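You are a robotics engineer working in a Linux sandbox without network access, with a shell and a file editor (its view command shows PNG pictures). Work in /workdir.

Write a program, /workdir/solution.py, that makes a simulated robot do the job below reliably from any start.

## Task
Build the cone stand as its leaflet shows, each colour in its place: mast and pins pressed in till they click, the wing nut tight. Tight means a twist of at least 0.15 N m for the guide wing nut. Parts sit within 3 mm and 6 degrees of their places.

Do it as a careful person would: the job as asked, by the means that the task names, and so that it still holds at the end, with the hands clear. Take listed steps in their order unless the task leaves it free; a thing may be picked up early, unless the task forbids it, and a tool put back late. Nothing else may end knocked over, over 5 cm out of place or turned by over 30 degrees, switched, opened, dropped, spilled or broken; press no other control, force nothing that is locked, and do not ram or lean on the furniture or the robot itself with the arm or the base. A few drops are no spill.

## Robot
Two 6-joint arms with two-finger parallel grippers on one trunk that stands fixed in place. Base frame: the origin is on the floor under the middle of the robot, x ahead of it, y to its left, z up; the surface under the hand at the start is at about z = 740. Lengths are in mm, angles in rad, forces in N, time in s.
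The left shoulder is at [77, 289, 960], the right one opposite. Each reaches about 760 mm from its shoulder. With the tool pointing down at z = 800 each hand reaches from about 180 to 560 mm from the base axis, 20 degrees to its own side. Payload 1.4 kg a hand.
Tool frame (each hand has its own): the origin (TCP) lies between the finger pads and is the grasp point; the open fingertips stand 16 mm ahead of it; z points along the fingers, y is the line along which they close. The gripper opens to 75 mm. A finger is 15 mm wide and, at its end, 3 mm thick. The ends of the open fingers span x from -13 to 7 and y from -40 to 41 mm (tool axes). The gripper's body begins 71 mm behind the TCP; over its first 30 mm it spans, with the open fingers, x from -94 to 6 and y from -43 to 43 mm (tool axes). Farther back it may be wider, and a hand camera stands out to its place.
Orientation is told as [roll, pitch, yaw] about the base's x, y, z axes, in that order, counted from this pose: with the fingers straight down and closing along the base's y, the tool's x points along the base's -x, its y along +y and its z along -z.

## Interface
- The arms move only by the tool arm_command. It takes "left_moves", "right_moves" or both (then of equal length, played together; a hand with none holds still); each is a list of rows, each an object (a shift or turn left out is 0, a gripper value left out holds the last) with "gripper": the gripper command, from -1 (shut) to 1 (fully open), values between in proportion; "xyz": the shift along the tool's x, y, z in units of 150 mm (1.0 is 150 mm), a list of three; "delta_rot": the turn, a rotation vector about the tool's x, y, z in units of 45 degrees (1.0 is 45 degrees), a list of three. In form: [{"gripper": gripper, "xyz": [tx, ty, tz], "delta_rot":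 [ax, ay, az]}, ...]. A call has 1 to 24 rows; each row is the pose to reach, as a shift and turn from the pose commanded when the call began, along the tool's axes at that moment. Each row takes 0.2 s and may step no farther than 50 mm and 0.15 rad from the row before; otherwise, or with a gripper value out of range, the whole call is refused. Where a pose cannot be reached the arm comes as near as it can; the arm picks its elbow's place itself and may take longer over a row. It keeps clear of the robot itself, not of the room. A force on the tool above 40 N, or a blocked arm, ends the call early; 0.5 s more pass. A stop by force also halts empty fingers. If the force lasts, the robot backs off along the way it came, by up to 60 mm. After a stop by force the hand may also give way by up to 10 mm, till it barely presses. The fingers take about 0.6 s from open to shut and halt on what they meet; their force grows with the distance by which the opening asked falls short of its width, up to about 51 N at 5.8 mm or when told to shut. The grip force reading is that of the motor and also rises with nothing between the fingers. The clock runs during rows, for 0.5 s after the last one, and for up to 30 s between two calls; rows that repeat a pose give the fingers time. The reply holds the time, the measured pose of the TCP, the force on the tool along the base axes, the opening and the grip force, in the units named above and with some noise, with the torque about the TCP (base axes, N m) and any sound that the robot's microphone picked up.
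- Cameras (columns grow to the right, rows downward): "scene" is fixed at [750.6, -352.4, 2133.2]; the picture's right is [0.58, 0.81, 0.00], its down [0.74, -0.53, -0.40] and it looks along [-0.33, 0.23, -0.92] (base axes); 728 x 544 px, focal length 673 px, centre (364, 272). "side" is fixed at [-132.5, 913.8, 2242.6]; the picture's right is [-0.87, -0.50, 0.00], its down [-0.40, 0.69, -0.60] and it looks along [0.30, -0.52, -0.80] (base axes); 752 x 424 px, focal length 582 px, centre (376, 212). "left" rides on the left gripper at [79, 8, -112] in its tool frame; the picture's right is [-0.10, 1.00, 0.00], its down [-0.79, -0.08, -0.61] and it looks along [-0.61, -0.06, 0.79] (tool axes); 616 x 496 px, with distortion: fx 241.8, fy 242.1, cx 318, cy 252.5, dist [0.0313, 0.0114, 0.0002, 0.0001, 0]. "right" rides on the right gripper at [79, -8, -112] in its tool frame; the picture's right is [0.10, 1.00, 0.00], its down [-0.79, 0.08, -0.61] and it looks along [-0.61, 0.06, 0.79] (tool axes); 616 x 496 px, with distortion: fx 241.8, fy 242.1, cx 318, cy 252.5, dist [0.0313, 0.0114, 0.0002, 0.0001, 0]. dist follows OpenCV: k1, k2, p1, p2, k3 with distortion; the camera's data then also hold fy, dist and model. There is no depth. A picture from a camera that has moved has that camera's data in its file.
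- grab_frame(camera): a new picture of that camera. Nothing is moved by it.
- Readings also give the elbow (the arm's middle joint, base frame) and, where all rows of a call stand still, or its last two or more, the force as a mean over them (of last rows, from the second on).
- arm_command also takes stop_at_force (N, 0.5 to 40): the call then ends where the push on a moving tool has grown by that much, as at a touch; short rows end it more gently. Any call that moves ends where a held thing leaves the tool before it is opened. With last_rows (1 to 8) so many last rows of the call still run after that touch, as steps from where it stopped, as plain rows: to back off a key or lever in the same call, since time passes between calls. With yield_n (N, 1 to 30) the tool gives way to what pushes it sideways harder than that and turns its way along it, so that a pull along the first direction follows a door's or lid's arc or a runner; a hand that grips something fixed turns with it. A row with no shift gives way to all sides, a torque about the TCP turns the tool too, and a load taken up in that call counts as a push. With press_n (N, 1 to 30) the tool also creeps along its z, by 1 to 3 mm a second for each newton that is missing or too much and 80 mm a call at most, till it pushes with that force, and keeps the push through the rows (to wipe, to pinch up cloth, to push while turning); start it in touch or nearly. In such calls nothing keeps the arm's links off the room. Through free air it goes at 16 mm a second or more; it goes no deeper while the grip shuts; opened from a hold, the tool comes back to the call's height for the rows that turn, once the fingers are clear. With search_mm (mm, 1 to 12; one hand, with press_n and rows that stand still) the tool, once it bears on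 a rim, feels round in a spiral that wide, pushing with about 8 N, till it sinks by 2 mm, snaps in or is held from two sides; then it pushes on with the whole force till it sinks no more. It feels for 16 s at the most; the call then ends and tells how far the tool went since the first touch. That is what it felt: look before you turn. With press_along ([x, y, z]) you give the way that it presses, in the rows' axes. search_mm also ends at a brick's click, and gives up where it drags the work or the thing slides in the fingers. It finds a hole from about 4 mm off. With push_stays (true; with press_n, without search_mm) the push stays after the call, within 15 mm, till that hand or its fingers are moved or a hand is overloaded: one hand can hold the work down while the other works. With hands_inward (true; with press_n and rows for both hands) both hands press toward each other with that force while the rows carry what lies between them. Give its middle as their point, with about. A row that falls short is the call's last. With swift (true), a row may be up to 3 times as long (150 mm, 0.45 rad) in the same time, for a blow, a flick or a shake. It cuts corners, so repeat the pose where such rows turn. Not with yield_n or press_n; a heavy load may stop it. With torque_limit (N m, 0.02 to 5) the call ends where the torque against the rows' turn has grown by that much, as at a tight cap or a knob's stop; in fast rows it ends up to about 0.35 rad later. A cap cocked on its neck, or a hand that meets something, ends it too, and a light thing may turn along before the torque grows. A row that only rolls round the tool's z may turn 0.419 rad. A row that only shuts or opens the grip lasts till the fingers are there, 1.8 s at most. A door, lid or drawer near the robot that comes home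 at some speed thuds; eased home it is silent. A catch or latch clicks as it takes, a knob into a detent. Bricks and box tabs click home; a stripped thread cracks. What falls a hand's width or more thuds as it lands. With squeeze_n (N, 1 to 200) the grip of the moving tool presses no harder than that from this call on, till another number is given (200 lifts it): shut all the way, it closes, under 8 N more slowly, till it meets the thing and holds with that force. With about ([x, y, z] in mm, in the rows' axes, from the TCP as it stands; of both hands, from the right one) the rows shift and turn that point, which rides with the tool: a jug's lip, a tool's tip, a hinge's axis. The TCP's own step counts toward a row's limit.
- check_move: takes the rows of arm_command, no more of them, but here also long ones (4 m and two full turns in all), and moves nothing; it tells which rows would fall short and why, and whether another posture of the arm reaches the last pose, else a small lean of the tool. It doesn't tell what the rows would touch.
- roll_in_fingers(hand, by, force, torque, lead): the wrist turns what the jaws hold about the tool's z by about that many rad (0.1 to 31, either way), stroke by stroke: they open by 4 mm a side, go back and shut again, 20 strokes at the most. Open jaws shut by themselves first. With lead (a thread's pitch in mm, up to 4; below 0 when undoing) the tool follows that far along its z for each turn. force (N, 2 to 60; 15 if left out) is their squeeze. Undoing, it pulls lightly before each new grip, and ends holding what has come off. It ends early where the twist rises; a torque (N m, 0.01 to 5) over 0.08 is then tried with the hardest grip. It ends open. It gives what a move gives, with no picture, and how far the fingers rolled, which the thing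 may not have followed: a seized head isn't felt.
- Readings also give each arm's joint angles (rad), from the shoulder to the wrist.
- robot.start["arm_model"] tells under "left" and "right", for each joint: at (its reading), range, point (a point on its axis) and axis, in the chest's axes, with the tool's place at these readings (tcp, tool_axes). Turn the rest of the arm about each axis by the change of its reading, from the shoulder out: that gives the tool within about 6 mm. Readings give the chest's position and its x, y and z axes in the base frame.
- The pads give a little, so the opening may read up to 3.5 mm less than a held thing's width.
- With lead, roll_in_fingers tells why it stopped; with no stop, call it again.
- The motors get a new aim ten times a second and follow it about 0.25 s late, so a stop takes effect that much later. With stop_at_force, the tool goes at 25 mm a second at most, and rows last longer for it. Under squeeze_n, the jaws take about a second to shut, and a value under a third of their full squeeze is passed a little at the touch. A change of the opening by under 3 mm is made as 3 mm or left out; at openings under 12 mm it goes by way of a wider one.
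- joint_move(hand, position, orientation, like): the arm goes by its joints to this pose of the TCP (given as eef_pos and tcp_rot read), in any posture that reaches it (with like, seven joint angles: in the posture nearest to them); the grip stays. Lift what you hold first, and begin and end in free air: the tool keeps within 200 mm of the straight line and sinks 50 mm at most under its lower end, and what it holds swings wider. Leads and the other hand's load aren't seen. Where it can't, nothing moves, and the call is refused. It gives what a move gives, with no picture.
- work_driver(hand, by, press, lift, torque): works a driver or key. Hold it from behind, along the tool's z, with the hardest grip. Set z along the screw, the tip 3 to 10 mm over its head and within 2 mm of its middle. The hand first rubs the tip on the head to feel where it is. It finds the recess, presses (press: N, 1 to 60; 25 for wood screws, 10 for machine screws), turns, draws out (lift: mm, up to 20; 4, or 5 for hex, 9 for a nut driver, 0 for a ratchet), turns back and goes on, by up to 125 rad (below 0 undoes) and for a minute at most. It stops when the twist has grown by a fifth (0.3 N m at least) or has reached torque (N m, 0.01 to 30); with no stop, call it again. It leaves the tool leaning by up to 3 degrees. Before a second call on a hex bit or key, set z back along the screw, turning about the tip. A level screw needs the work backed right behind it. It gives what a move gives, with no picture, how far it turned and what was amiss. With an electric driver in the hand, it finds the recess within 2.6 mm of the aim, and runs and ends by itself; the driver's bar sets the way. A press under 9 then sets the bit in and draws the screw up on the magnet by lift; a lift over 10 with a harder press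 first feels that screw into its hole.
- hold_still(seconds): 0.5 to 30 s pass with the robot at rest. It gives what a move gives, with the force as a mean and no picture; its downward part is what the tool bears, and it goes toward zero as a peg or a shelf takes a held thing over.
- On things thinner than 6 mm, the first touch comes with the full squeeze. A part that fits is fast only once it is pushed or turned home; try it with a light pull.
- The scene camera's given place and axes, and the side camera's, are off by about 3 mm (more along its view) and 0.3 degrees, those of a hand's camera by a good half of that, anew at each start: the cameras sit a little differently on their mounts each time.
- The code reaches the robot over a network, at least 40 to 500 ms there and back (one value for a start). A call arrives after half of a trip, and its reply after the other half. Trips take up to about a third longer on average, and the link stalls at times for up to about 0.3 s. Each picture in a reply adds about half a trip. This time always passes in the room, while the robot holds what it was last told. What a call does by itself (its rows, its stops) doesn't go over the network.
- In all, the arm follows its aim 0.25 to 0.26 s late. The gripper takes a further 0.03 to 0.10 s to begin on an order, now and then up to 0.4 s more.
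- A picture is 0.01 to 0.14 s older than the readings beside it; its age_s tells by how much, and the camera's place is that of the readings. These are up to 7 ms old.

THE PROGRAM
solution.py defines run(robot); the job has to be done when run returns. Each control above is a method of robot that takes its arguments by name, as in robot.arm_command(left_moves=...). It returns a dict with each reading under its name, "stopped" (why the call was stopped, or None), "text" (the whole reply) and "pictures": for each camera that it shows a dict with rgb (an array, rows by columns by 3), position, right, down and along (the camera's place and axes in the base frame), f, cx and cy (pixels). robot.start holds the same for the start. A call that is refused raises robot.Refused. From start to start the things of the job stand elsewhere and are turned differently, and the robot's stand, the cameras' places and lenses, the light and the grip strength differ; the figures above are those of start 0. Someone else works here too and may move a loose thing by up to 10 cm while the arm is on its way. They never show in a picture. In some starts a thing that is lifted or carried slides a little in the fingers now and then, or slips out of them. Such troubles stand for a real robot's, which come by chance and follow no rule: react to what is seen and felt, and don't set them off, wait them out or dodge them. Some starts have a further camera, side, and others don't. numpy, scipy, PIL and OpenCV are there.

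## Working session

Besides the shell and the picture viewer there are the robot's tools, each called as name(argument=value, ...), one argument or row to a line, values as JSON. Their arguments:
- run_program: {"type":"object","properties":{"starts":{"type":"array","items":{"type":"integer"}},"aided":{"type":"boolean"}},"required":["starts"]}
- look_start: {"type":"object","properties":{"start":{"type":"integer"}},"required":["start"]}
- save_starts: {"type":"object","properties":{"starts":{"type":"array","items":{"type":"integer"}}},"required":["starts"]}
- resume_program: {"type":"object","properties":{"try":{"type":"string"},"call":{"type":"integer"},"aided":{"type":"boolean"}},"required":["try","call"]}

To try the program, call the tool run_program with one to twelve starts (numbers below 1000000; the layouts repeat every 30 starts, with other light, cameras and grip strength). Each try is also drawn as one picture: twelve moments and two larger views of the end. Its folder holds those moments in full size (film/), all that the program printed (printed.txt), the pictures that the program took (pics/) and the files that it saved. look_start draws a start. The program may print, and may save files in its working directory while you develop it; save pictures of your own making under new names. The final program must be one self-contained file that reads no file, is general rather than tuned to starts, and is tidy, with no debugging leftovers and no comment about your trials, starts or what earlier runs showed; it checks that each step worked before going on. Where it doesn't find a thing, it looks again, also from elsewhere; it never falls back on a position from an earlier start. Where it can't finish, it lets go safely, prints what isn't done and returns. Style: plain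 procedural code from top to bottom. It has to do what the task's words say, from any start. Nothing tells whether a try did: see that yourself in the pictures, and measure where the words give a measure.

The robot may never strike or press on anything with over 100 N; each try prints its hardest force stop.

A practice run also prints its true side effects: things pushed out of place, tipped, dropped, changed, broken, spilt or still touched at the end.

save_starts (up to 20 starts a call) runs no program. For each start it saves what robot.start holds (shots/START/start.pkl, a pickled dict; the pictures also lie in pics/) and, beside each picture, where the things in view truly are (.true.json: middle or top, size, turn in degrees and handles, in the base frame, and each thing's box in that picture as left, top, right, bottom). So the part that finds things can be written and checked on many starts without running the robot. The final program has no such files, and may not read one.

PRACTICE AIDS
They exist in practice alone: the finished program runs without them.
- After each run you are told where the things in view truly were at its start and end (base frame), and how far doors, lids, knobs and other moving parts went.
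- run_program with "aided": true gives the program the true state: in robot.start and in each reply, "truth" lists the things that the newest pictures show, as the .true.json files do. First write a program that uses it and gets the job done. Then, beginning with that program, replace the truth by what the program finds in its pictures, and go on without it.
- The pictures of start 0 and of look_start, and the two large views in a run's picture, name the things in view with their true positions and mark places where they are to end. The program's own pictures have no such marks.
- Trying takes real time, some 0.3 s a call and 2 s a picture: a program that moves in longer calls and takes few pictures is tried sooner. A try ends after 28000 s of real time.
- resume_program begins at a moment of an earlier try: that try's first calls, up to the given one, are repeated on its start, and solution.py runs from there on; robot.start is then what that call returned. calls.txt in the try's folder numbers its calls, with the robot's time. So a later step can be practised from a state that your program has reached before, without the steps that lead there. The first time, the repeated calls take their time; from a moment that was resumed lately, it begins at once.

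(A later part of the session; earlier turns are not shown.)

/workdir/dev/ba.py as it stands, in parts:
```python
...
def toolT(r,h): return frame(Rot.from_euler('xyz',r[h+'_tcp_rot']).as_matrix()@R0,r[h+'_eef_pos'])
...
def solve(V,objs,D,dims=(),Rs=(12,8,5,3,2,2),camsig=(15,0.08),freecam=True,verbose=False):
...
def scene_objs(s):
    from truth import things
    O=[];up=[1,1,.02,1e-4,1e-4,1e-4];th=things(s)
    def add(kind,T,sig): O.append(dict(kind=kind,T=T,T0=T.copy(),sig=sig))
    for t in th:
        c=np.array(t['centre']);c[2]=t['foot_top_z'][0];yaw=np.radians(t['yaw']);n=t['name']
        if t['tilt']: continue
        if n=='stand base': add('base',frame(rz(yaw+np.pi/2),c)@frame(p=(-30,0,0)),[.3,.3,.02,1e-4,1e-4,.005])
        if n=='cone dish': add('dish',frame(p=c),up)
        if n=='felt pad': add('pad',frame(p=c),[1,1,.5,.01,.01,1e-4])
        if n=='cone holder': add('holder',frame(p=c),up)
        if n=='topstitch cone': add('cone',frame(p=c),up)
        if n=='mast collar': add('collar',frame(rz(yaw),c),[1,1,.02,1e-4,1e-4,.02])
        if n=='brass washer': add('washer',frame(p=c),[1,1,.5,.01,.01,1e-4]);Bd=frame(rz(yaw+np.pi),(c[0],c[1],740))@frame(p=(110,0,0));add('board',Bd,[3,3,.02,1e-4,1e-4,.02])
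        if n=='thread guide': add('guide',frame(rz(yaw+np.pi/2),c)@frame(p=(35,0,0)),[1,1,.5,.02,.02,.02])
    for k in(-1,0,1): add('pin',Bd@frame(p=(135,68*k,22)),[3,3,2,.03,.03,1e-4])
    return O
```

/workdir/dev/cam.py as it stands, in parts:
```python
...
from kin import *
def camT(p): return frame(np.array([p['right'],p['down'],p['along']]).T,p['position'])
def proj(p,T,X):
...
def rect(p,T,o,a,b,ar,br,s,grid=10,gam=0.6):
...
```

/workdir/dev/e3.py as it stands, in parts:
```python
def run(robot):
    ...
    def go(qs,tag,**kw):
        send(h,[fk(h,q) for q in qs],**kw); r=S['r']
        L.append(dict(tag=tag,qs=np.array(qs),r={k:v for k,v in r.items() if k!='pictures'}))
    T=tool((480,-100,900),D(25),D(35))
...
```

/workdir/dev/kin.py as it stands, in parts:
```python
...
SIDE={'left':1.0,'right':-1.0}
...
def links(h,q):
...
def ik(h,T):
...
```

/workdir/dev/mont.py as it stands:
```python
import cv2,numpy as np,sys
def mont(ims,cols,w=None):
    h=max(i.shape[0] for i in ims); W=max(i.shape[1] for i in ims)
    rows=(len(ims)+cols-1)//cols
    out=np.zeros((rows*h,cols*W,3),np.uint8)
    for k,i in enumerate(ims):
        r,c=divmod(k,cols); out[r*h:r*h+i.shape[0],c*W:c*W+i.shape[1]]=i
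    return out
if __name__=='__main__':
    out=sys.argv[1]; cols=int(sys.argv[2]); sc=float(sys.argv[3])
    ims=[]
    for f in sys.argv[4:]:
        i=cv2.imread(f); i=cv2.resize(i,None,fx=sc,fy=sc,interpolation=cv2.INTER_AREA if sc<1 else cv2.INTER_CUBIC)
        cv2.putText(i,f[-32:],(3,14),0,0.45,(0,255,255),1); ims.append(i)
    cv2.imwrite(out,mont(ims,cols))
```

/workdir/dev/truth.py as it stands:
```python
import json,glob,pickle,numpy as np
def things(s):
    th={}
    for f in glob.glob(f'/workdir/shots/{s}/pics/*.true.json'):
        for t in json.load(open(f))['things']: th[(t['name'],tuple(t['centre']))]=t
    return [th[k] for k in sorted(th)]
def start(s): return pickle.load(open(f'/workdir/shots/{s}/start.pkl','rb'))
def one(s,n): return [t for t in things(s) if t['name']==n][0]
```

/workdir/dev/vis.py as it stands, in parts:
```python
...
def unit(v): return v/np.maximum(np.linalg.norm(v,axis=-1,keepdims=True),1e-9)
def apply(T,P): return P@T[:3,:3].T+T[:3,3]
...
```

View /workdir/dev/m1.png

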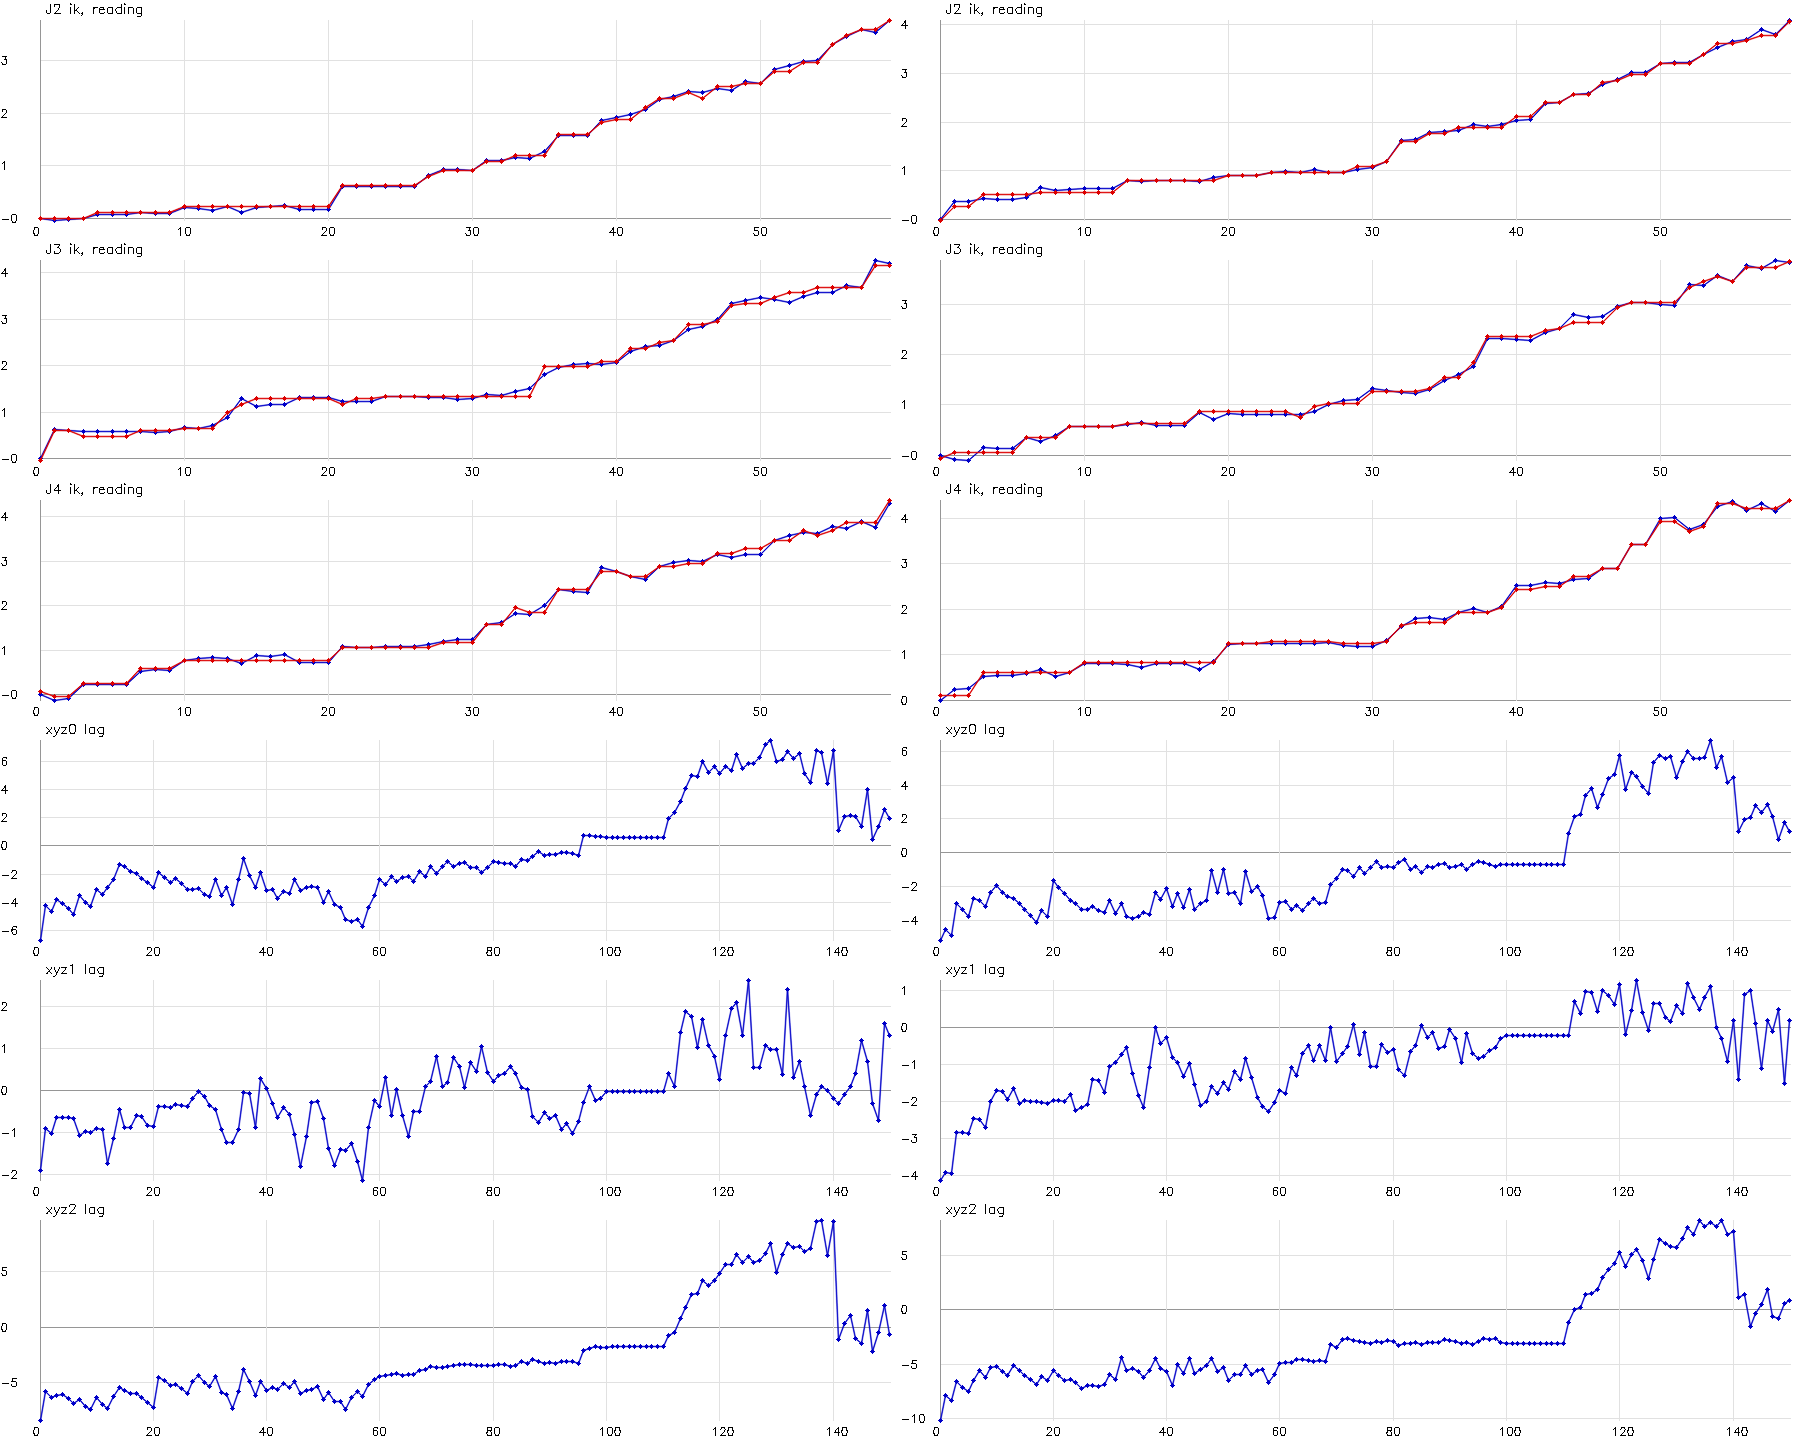

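```bash
cd /workdir
cd dev; export OMP_NUM_THREADS=1; cat > c9.py <<'E'
from ba import *
from mont import mont
from cam import rect
from truth import *
ims=[]
for s in (0,1,2,5,7,10,15,19):
    st=start(s);b=np.array(one(s,'stand base')['centre'],float);b[2]=741
    for c in('scene','side'):
        p=st['pictures'][c];im=rect(p,camT(p),b,np.array([0,-1.,0]),np.array([-1.,0,0]),(-950,550),(-550,450),0.3,grid=100,gam=0.8)
        cv2.putText(im,f'{s} {c} '+str(np.round(np.array(p['position'])-b).astype(int)),(5,290),0,.45,(0,255,255));ims.append(im)
cv2.imwrite('m1.png',mont(ims,4))
E
python3 c9.py
```

```text
(no output)
```

View /workdir/dev/m1.png

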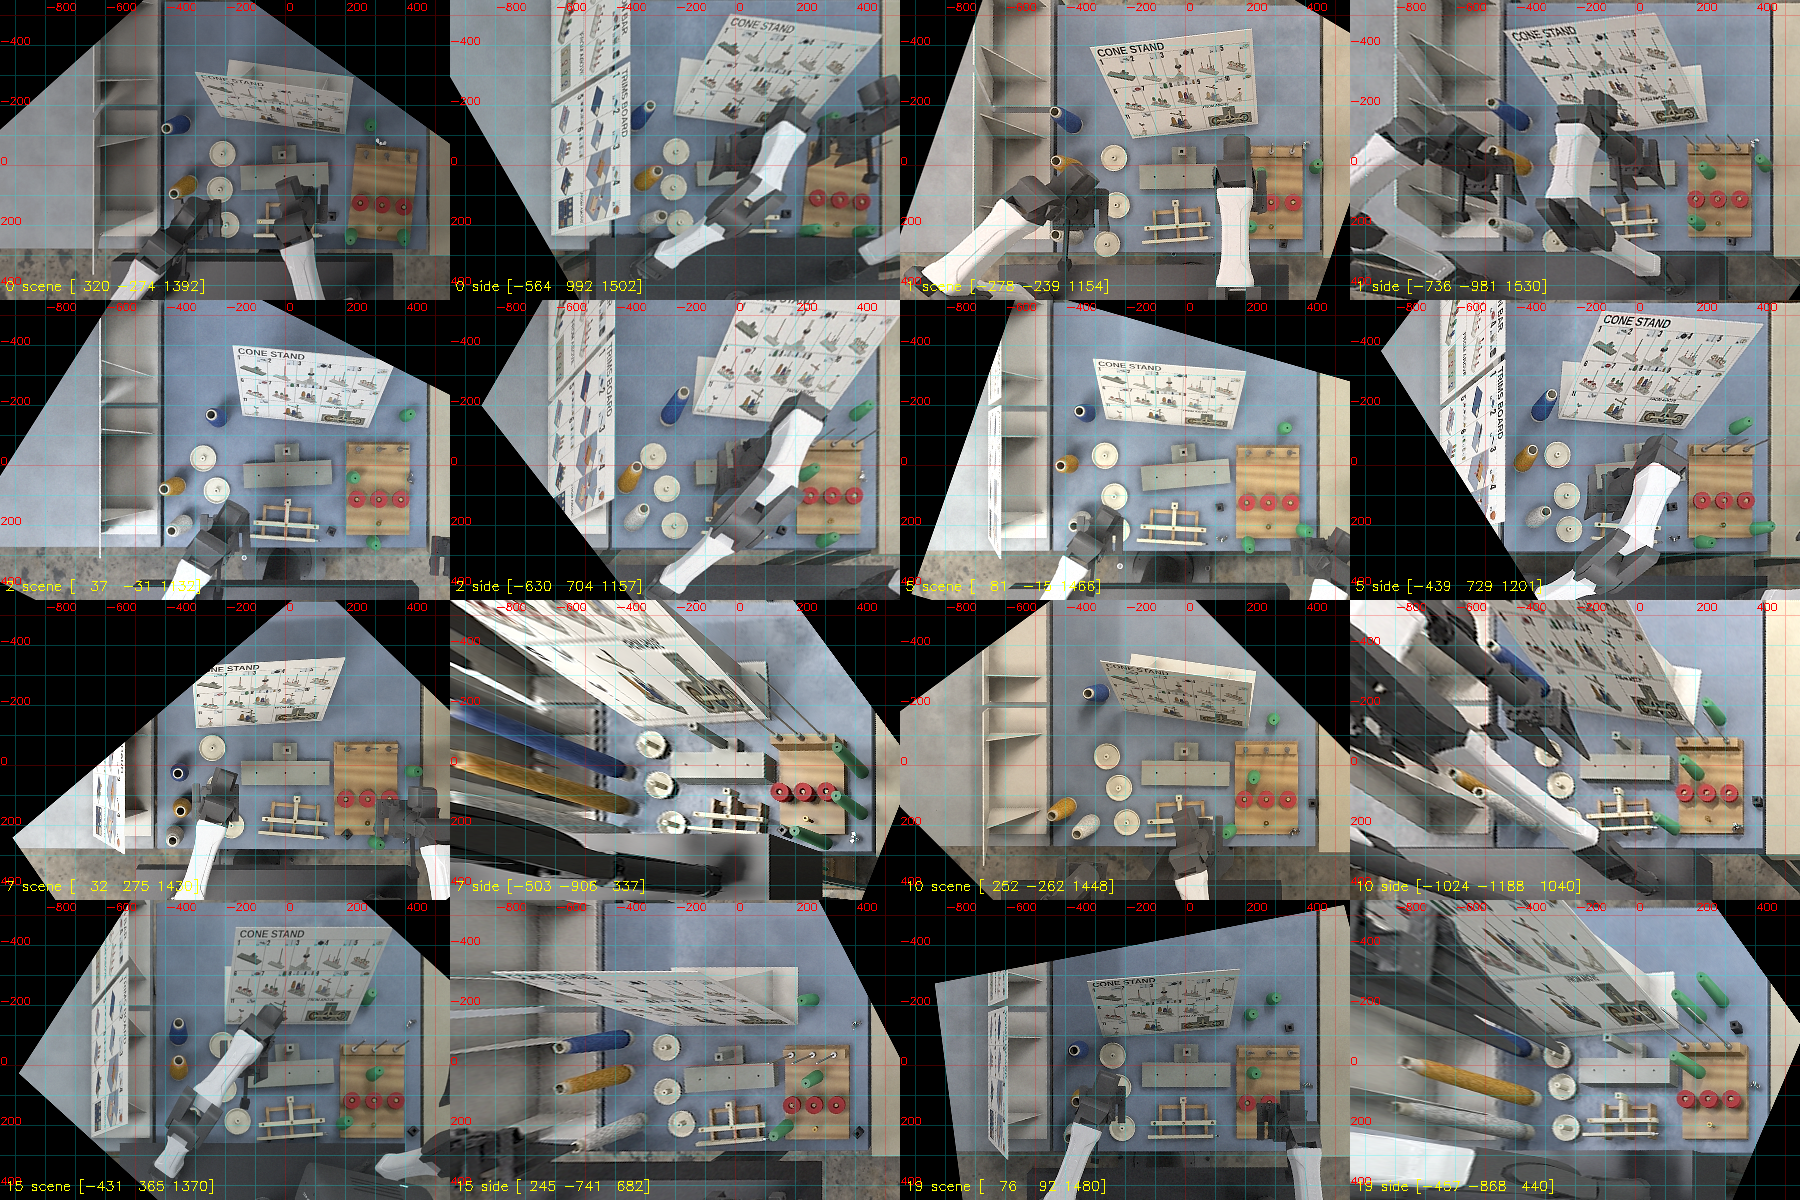

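```bash
cd /workdir/dev; export OMP_NUM_THREADS=1; cat > c9.py <<'E'
from ba import *
from mont import mont
from cam import rect
from truth import *
ims=[]
for h in SIDE:
  acc=[]
  for s in range(30):
    st=start(s);p=st['pictures'][h];M=inv(toolT(st,h))@camT(p)
    if s<2: print(h,M.round(4),p['f'],p['cx'],p['cy'],p['rgb'].shape,st[h+'_width'],[k for k in p])
    acc.append(rect(p,M,np.array([6,0,0.]),np.array([0,1.,0]),np.array([0,0,-1.]),(-75,75),(-25,55),6,grid=0,gam=0.6).astype(np.float32))
  for im in (np.median(acc,0),acc[3],acc[13]):
    im=im.astype(np.uint8)
    for y in range(-70,80,10): cv2.line(im,((y+75)*6,0),((y+75)*6,8 if y else 480),(0,0,255))
    for z in range(-20,60,10): cv2.line(im,(0,(z+25)*6),(8 if z else 900,(z+25)*6),(0,0,255))
    ims.append(im)
cv2.imwrite('m1.png',mont([ims[i] for i in(0,3,1,4)],2))
E
python3 c9.py
```

```text
left [[-9.86000e-02 -7.87500e-01 -6.08300e-01  7.88643e+01]
 [ 9.95100e-01 -7.85000e-02 -5.97000e-02  8.02110e+00]
 [-7.00000e-04 -6.11300e-01  7.91400e-01 -1.11857e+02]
 [ 0.00000e+00  0.00000e+00  0.00000e+00  1.00000e+00]] 241.8 318.0 252.5 (496, 616, 3) 74.9 ['position', 'right', 'down', 'along', 'f', 'cx', 'cy', 'fy', 'dist', 'model', 'age_s', 'rgb']
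left [[-9.800000e-02 -7.865000e-01 -6.098000e-01  7.869210e+01]
 [ 9.952000e-01 -7.780000e-02 -5.970000e-02  7.500700e+00]
 [-5.000000e-04 -6.127000e-01  7.903000e-01 -1.120582e+02]
 [ 0.000000e+00  0.000000e+00  0.000000e+00  1.000000e+00]] 241.8 318.0 252.5 (496, 616, 3) 75.0 ['position', 'right', 'down', 'along', 'f', 'cx', 'cy', 'fy', 'dist', 'model', 'age_s', 'rgb']
right [[ 9.760000e-02 -7.866000e-01 -6.097000e-01  7.930000e+01]
 [ 9.952000e-01  7.700000e-02  5.990000e-02 -8.389800e+00]
 [-2.000000e-04 -6.126000e-01  7.904000e-01 -1.122801e+02]
 [ 0.000000e+00  0.000000e+00  0.000000e+00  1.000000e+00]] 241.8 318.0 252.5 (496, 616, 3) 74.9 ['position', 'right', 'down', 'along', 'f', 'cx', 'cy', 'fy', 'dist', 'model', 'age_s', 'rgb']
right [[ 9.670000e-02 -7.861000e-01 -6.105000e-01  7.936790e+01]
 [ 9.953000e-01  7.690000e-02  5.850000e-02 -7.974700e+00]
 [ 9.000000e-04 -6.133000e-01  7.899000e-01 -1.126469e+02]
 [ 0.000000e+00  0.000000e+00  0.000000e+00  1.000000e+00]] 241.8 318.0 252.5 (496, 616, 3) 75.0 ['position', 'right', 'down', 'along', 'f', 'cx', 'cy', 'fy', 'dist', 'model', 'age_s', 'rgb']
```

View /workdir/dev/m1.png

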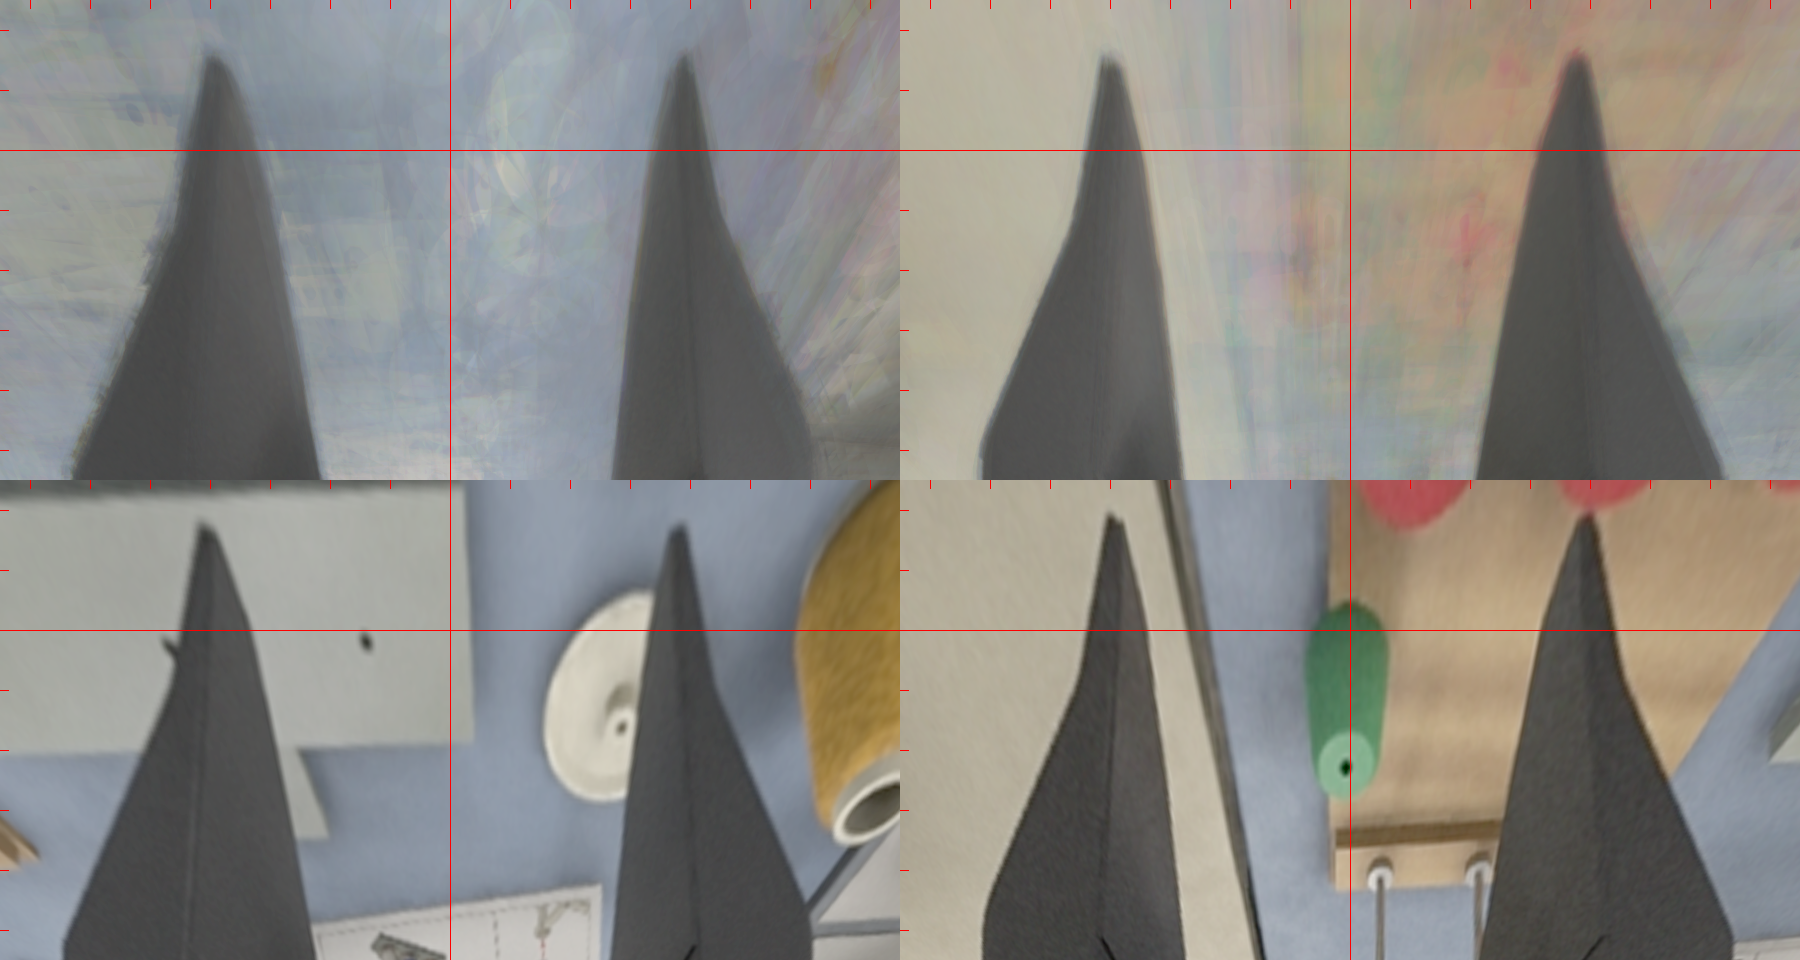

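```bash
cd /workdir/dev; export OMP_NUM_THREADS=1; cat > c9.py <<'E'
from ba import *
from mont import mont
from truth import *
ims=[]
def ov(s,c):
    st=start(s);p=st['pictures'][c];C=inv(camT(p));im=cv2.resize((255*(p['rgb'][:,:,::-1]/255.)**.6).astype(np.uint8),None,fx=1.3,fy=1.3)
    P=lambda X:tuple(np.round((pix(p,apply(C,np.array(X,float)))+.5)*1.3).astype(int))
    for h in SIDE:
        q=ik(h,toolT(st,h));L=links(h,q)
        for a,b in zip(L,L[1:]): cv2.line(im,P(a[:3,3]),P(b[:3,3]),(0,0,255));cv2.circle(im,P(a[:3,3]),2,(0,255,0),-1)
    for x in(-100,0,100):
        cv2.line(im,P((x,-400,893)),P((x,400,893)),(255,255,0))
    for y in(-400,0,400): cv2.line(im,P((-100,y,893)),P((100,y,893)),(255,255,0))
    return im[:640,:930]
for s,c in((0,'scene'),(15,'side'),(7,'side'),(19,'side'),(15,'scene'),(2,'side')): ims.append(ov(s,c))
cv2.imwrite('m1.png',mont(ims,2))
E
python3 c9.py
```

```text
(no output)
```

View /workdir/dev/m1.png

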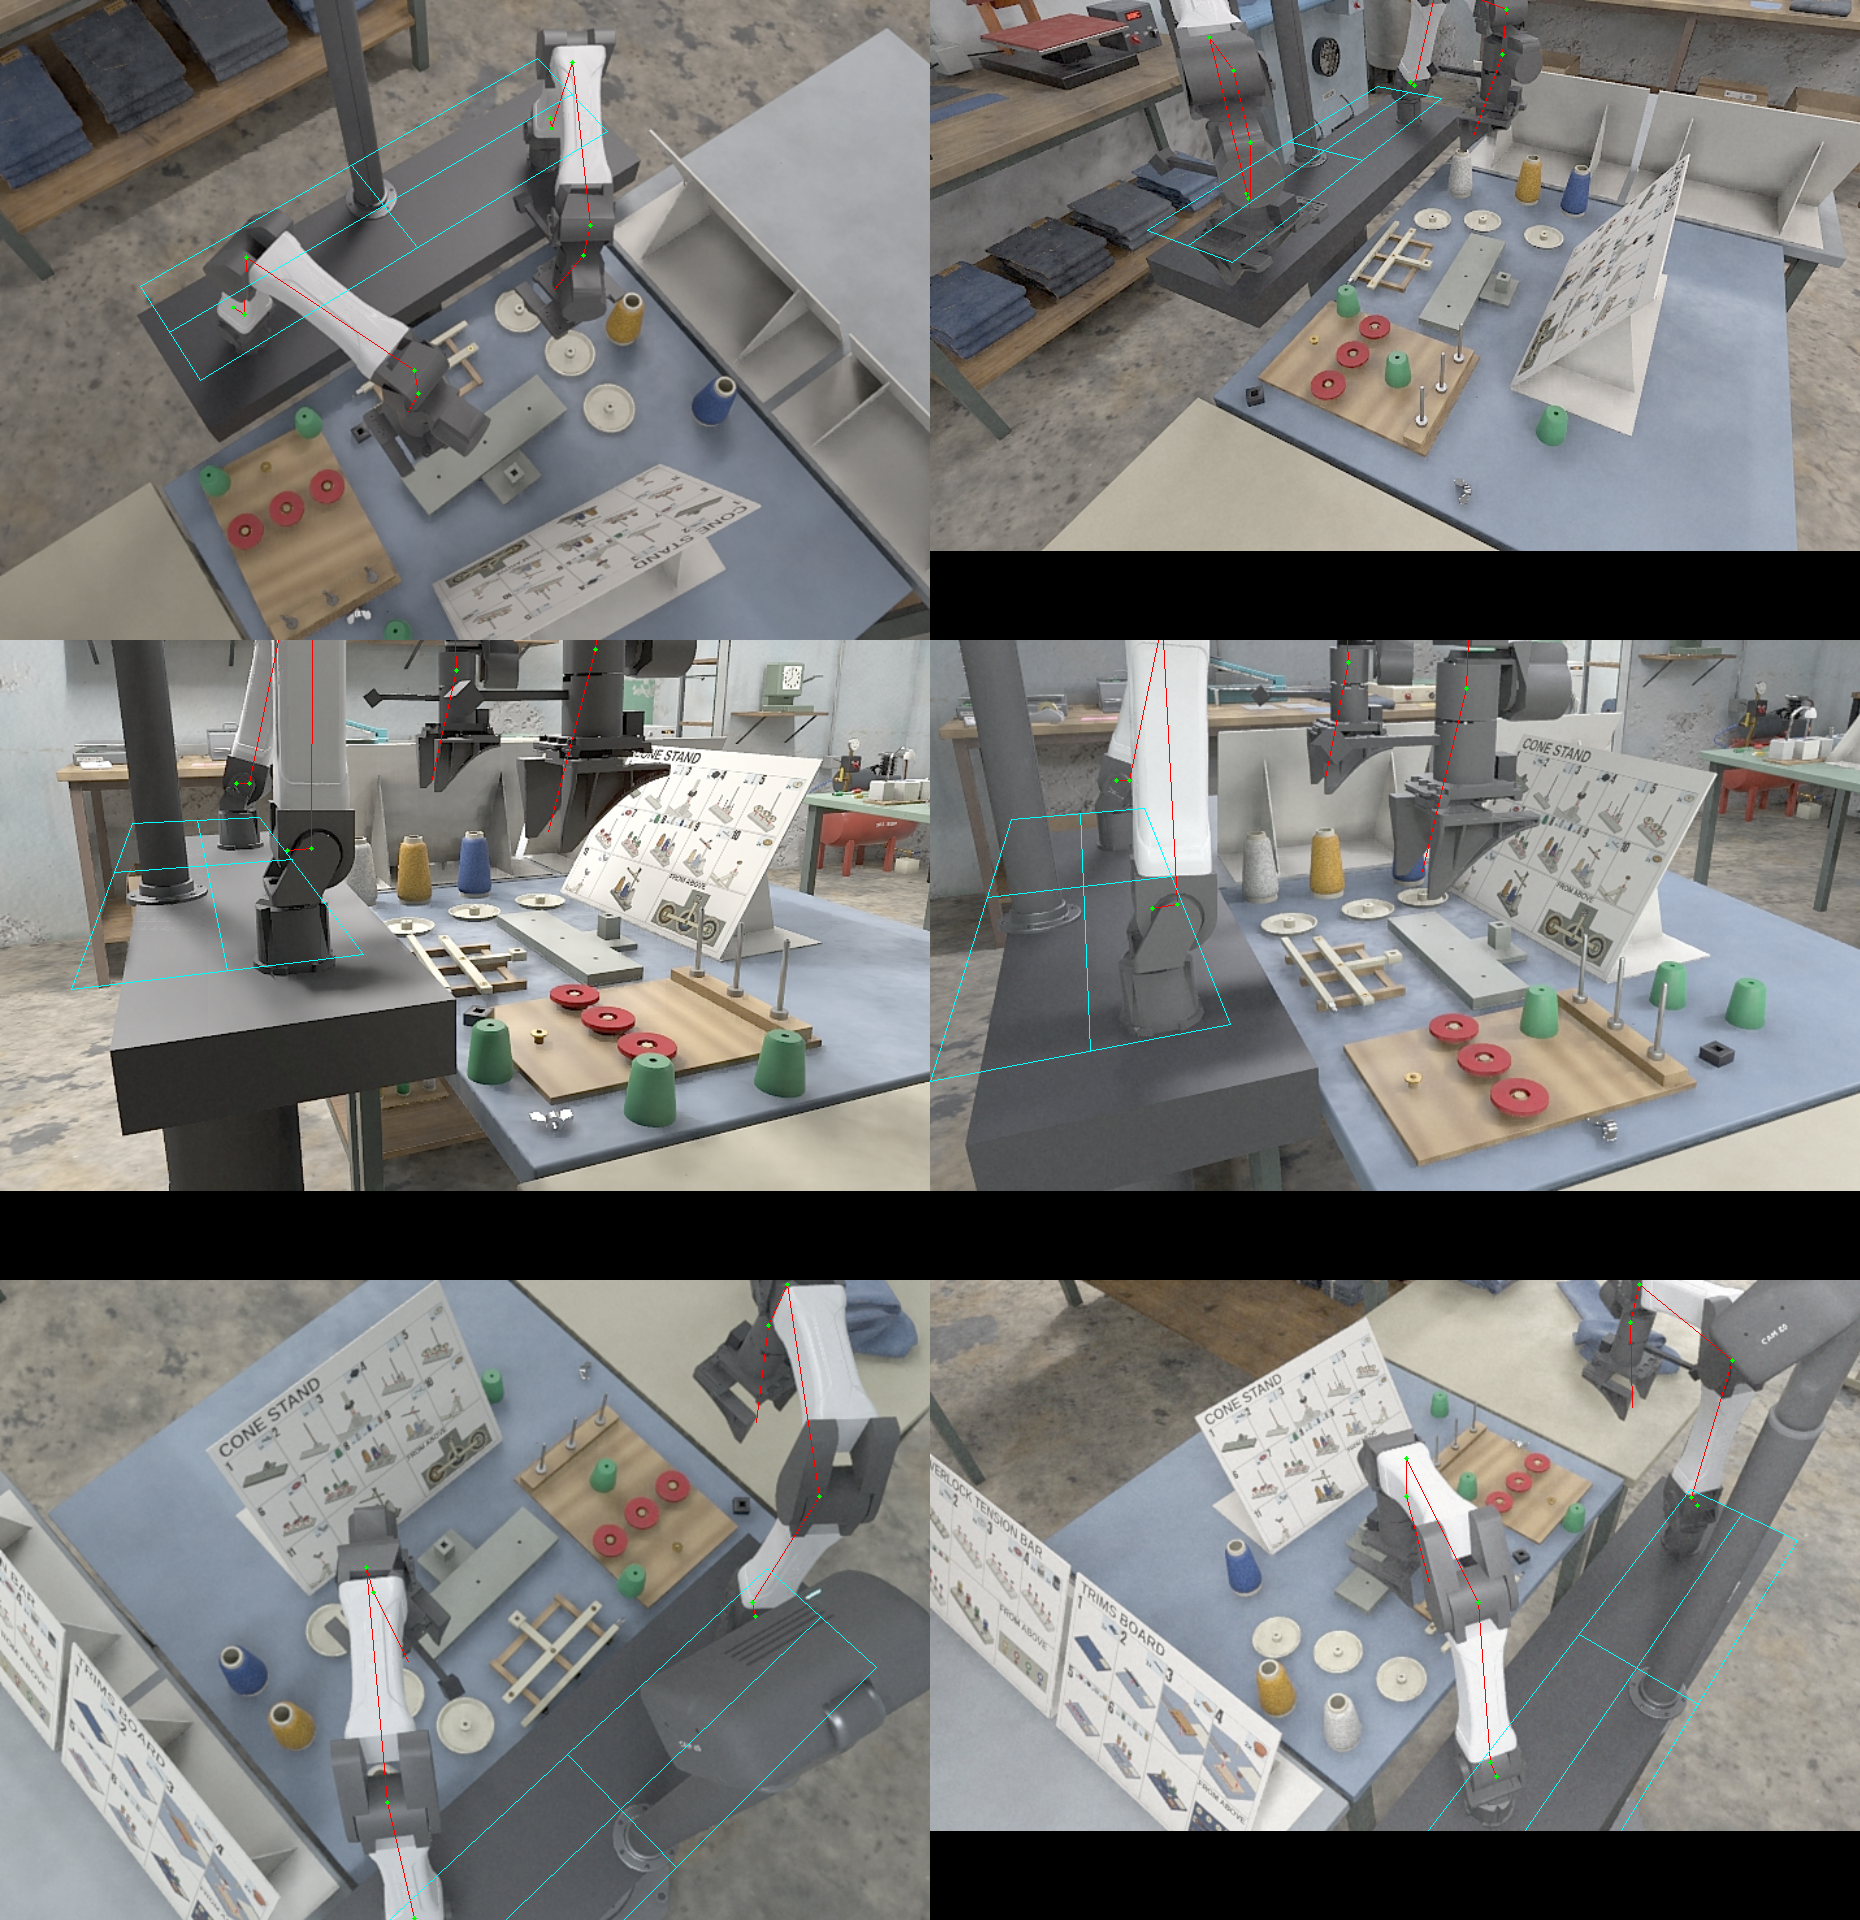

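```bash
cd /workdir/dev; export OMP_NUM_THREADS=1; cat > c9.py <<'E'
from ba import *
from truth import *
def tri(obs):
    A=np.zeros((3,3));b=np.zeros(3)
    for s,c,u,v in obs:
        p=start(s)['pictures'][c];C=camT(p);d=unit(C[:3,:3]@np.array([(u/1.3-.5-p['cx'])/p['f'],(v/1.3-.5-p['cy'])/p['f'],1]));M=np.eye(3)-np.outer(d,d);A+=M;b+=M@C[:3,3]
    return np.linalg.solve(A,b).round()
print(tri([(7,'side',456,360),(19,'side',387,429),(0,'scene',219,415),(15,'side',331,303)]))
print(tri([(7,'side',112,411),(19,'side',38,501),(0,'scene',139,316),(15,'side',221,254)]))
print(tri([(7,'side',456,433),(15,'side',331,325)]))
print('post',tri([(7,'side',166,254),(19,'side',110,277),(0,'scene',371,201),(15,'side',378,160)]))
from cam import rect
from mont import mont
ims=[]
for s,c,h in((7,'side','right'),(19,'side','right'),(15,'side','right'),(0,'scene','right')):
    st=start(s);p=st['pictures'][c];T=toolT(st,h)
    if c=='side' and s!=15: ims.append(rect(p,camT(p),T[:3,3],-T[:3,0],T[:3,2],(-120,160),(-330,30),2,grid=20))
    elif s==15: ims.append(rect(p,camT(p),T[:3,3]-60*T[:3,0],T[:3,1],T[:3,2],(-140,140),(-330,30),2,grid=20))
cv2.imwrite('m1.png',mont(ims,3))
E
python3 c9.py
```

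```text
[ 161. -414.  848.]
[ -79. -426.  857.]
[ 162. -430.  797.]
post [-47.  -2. 860.]
```

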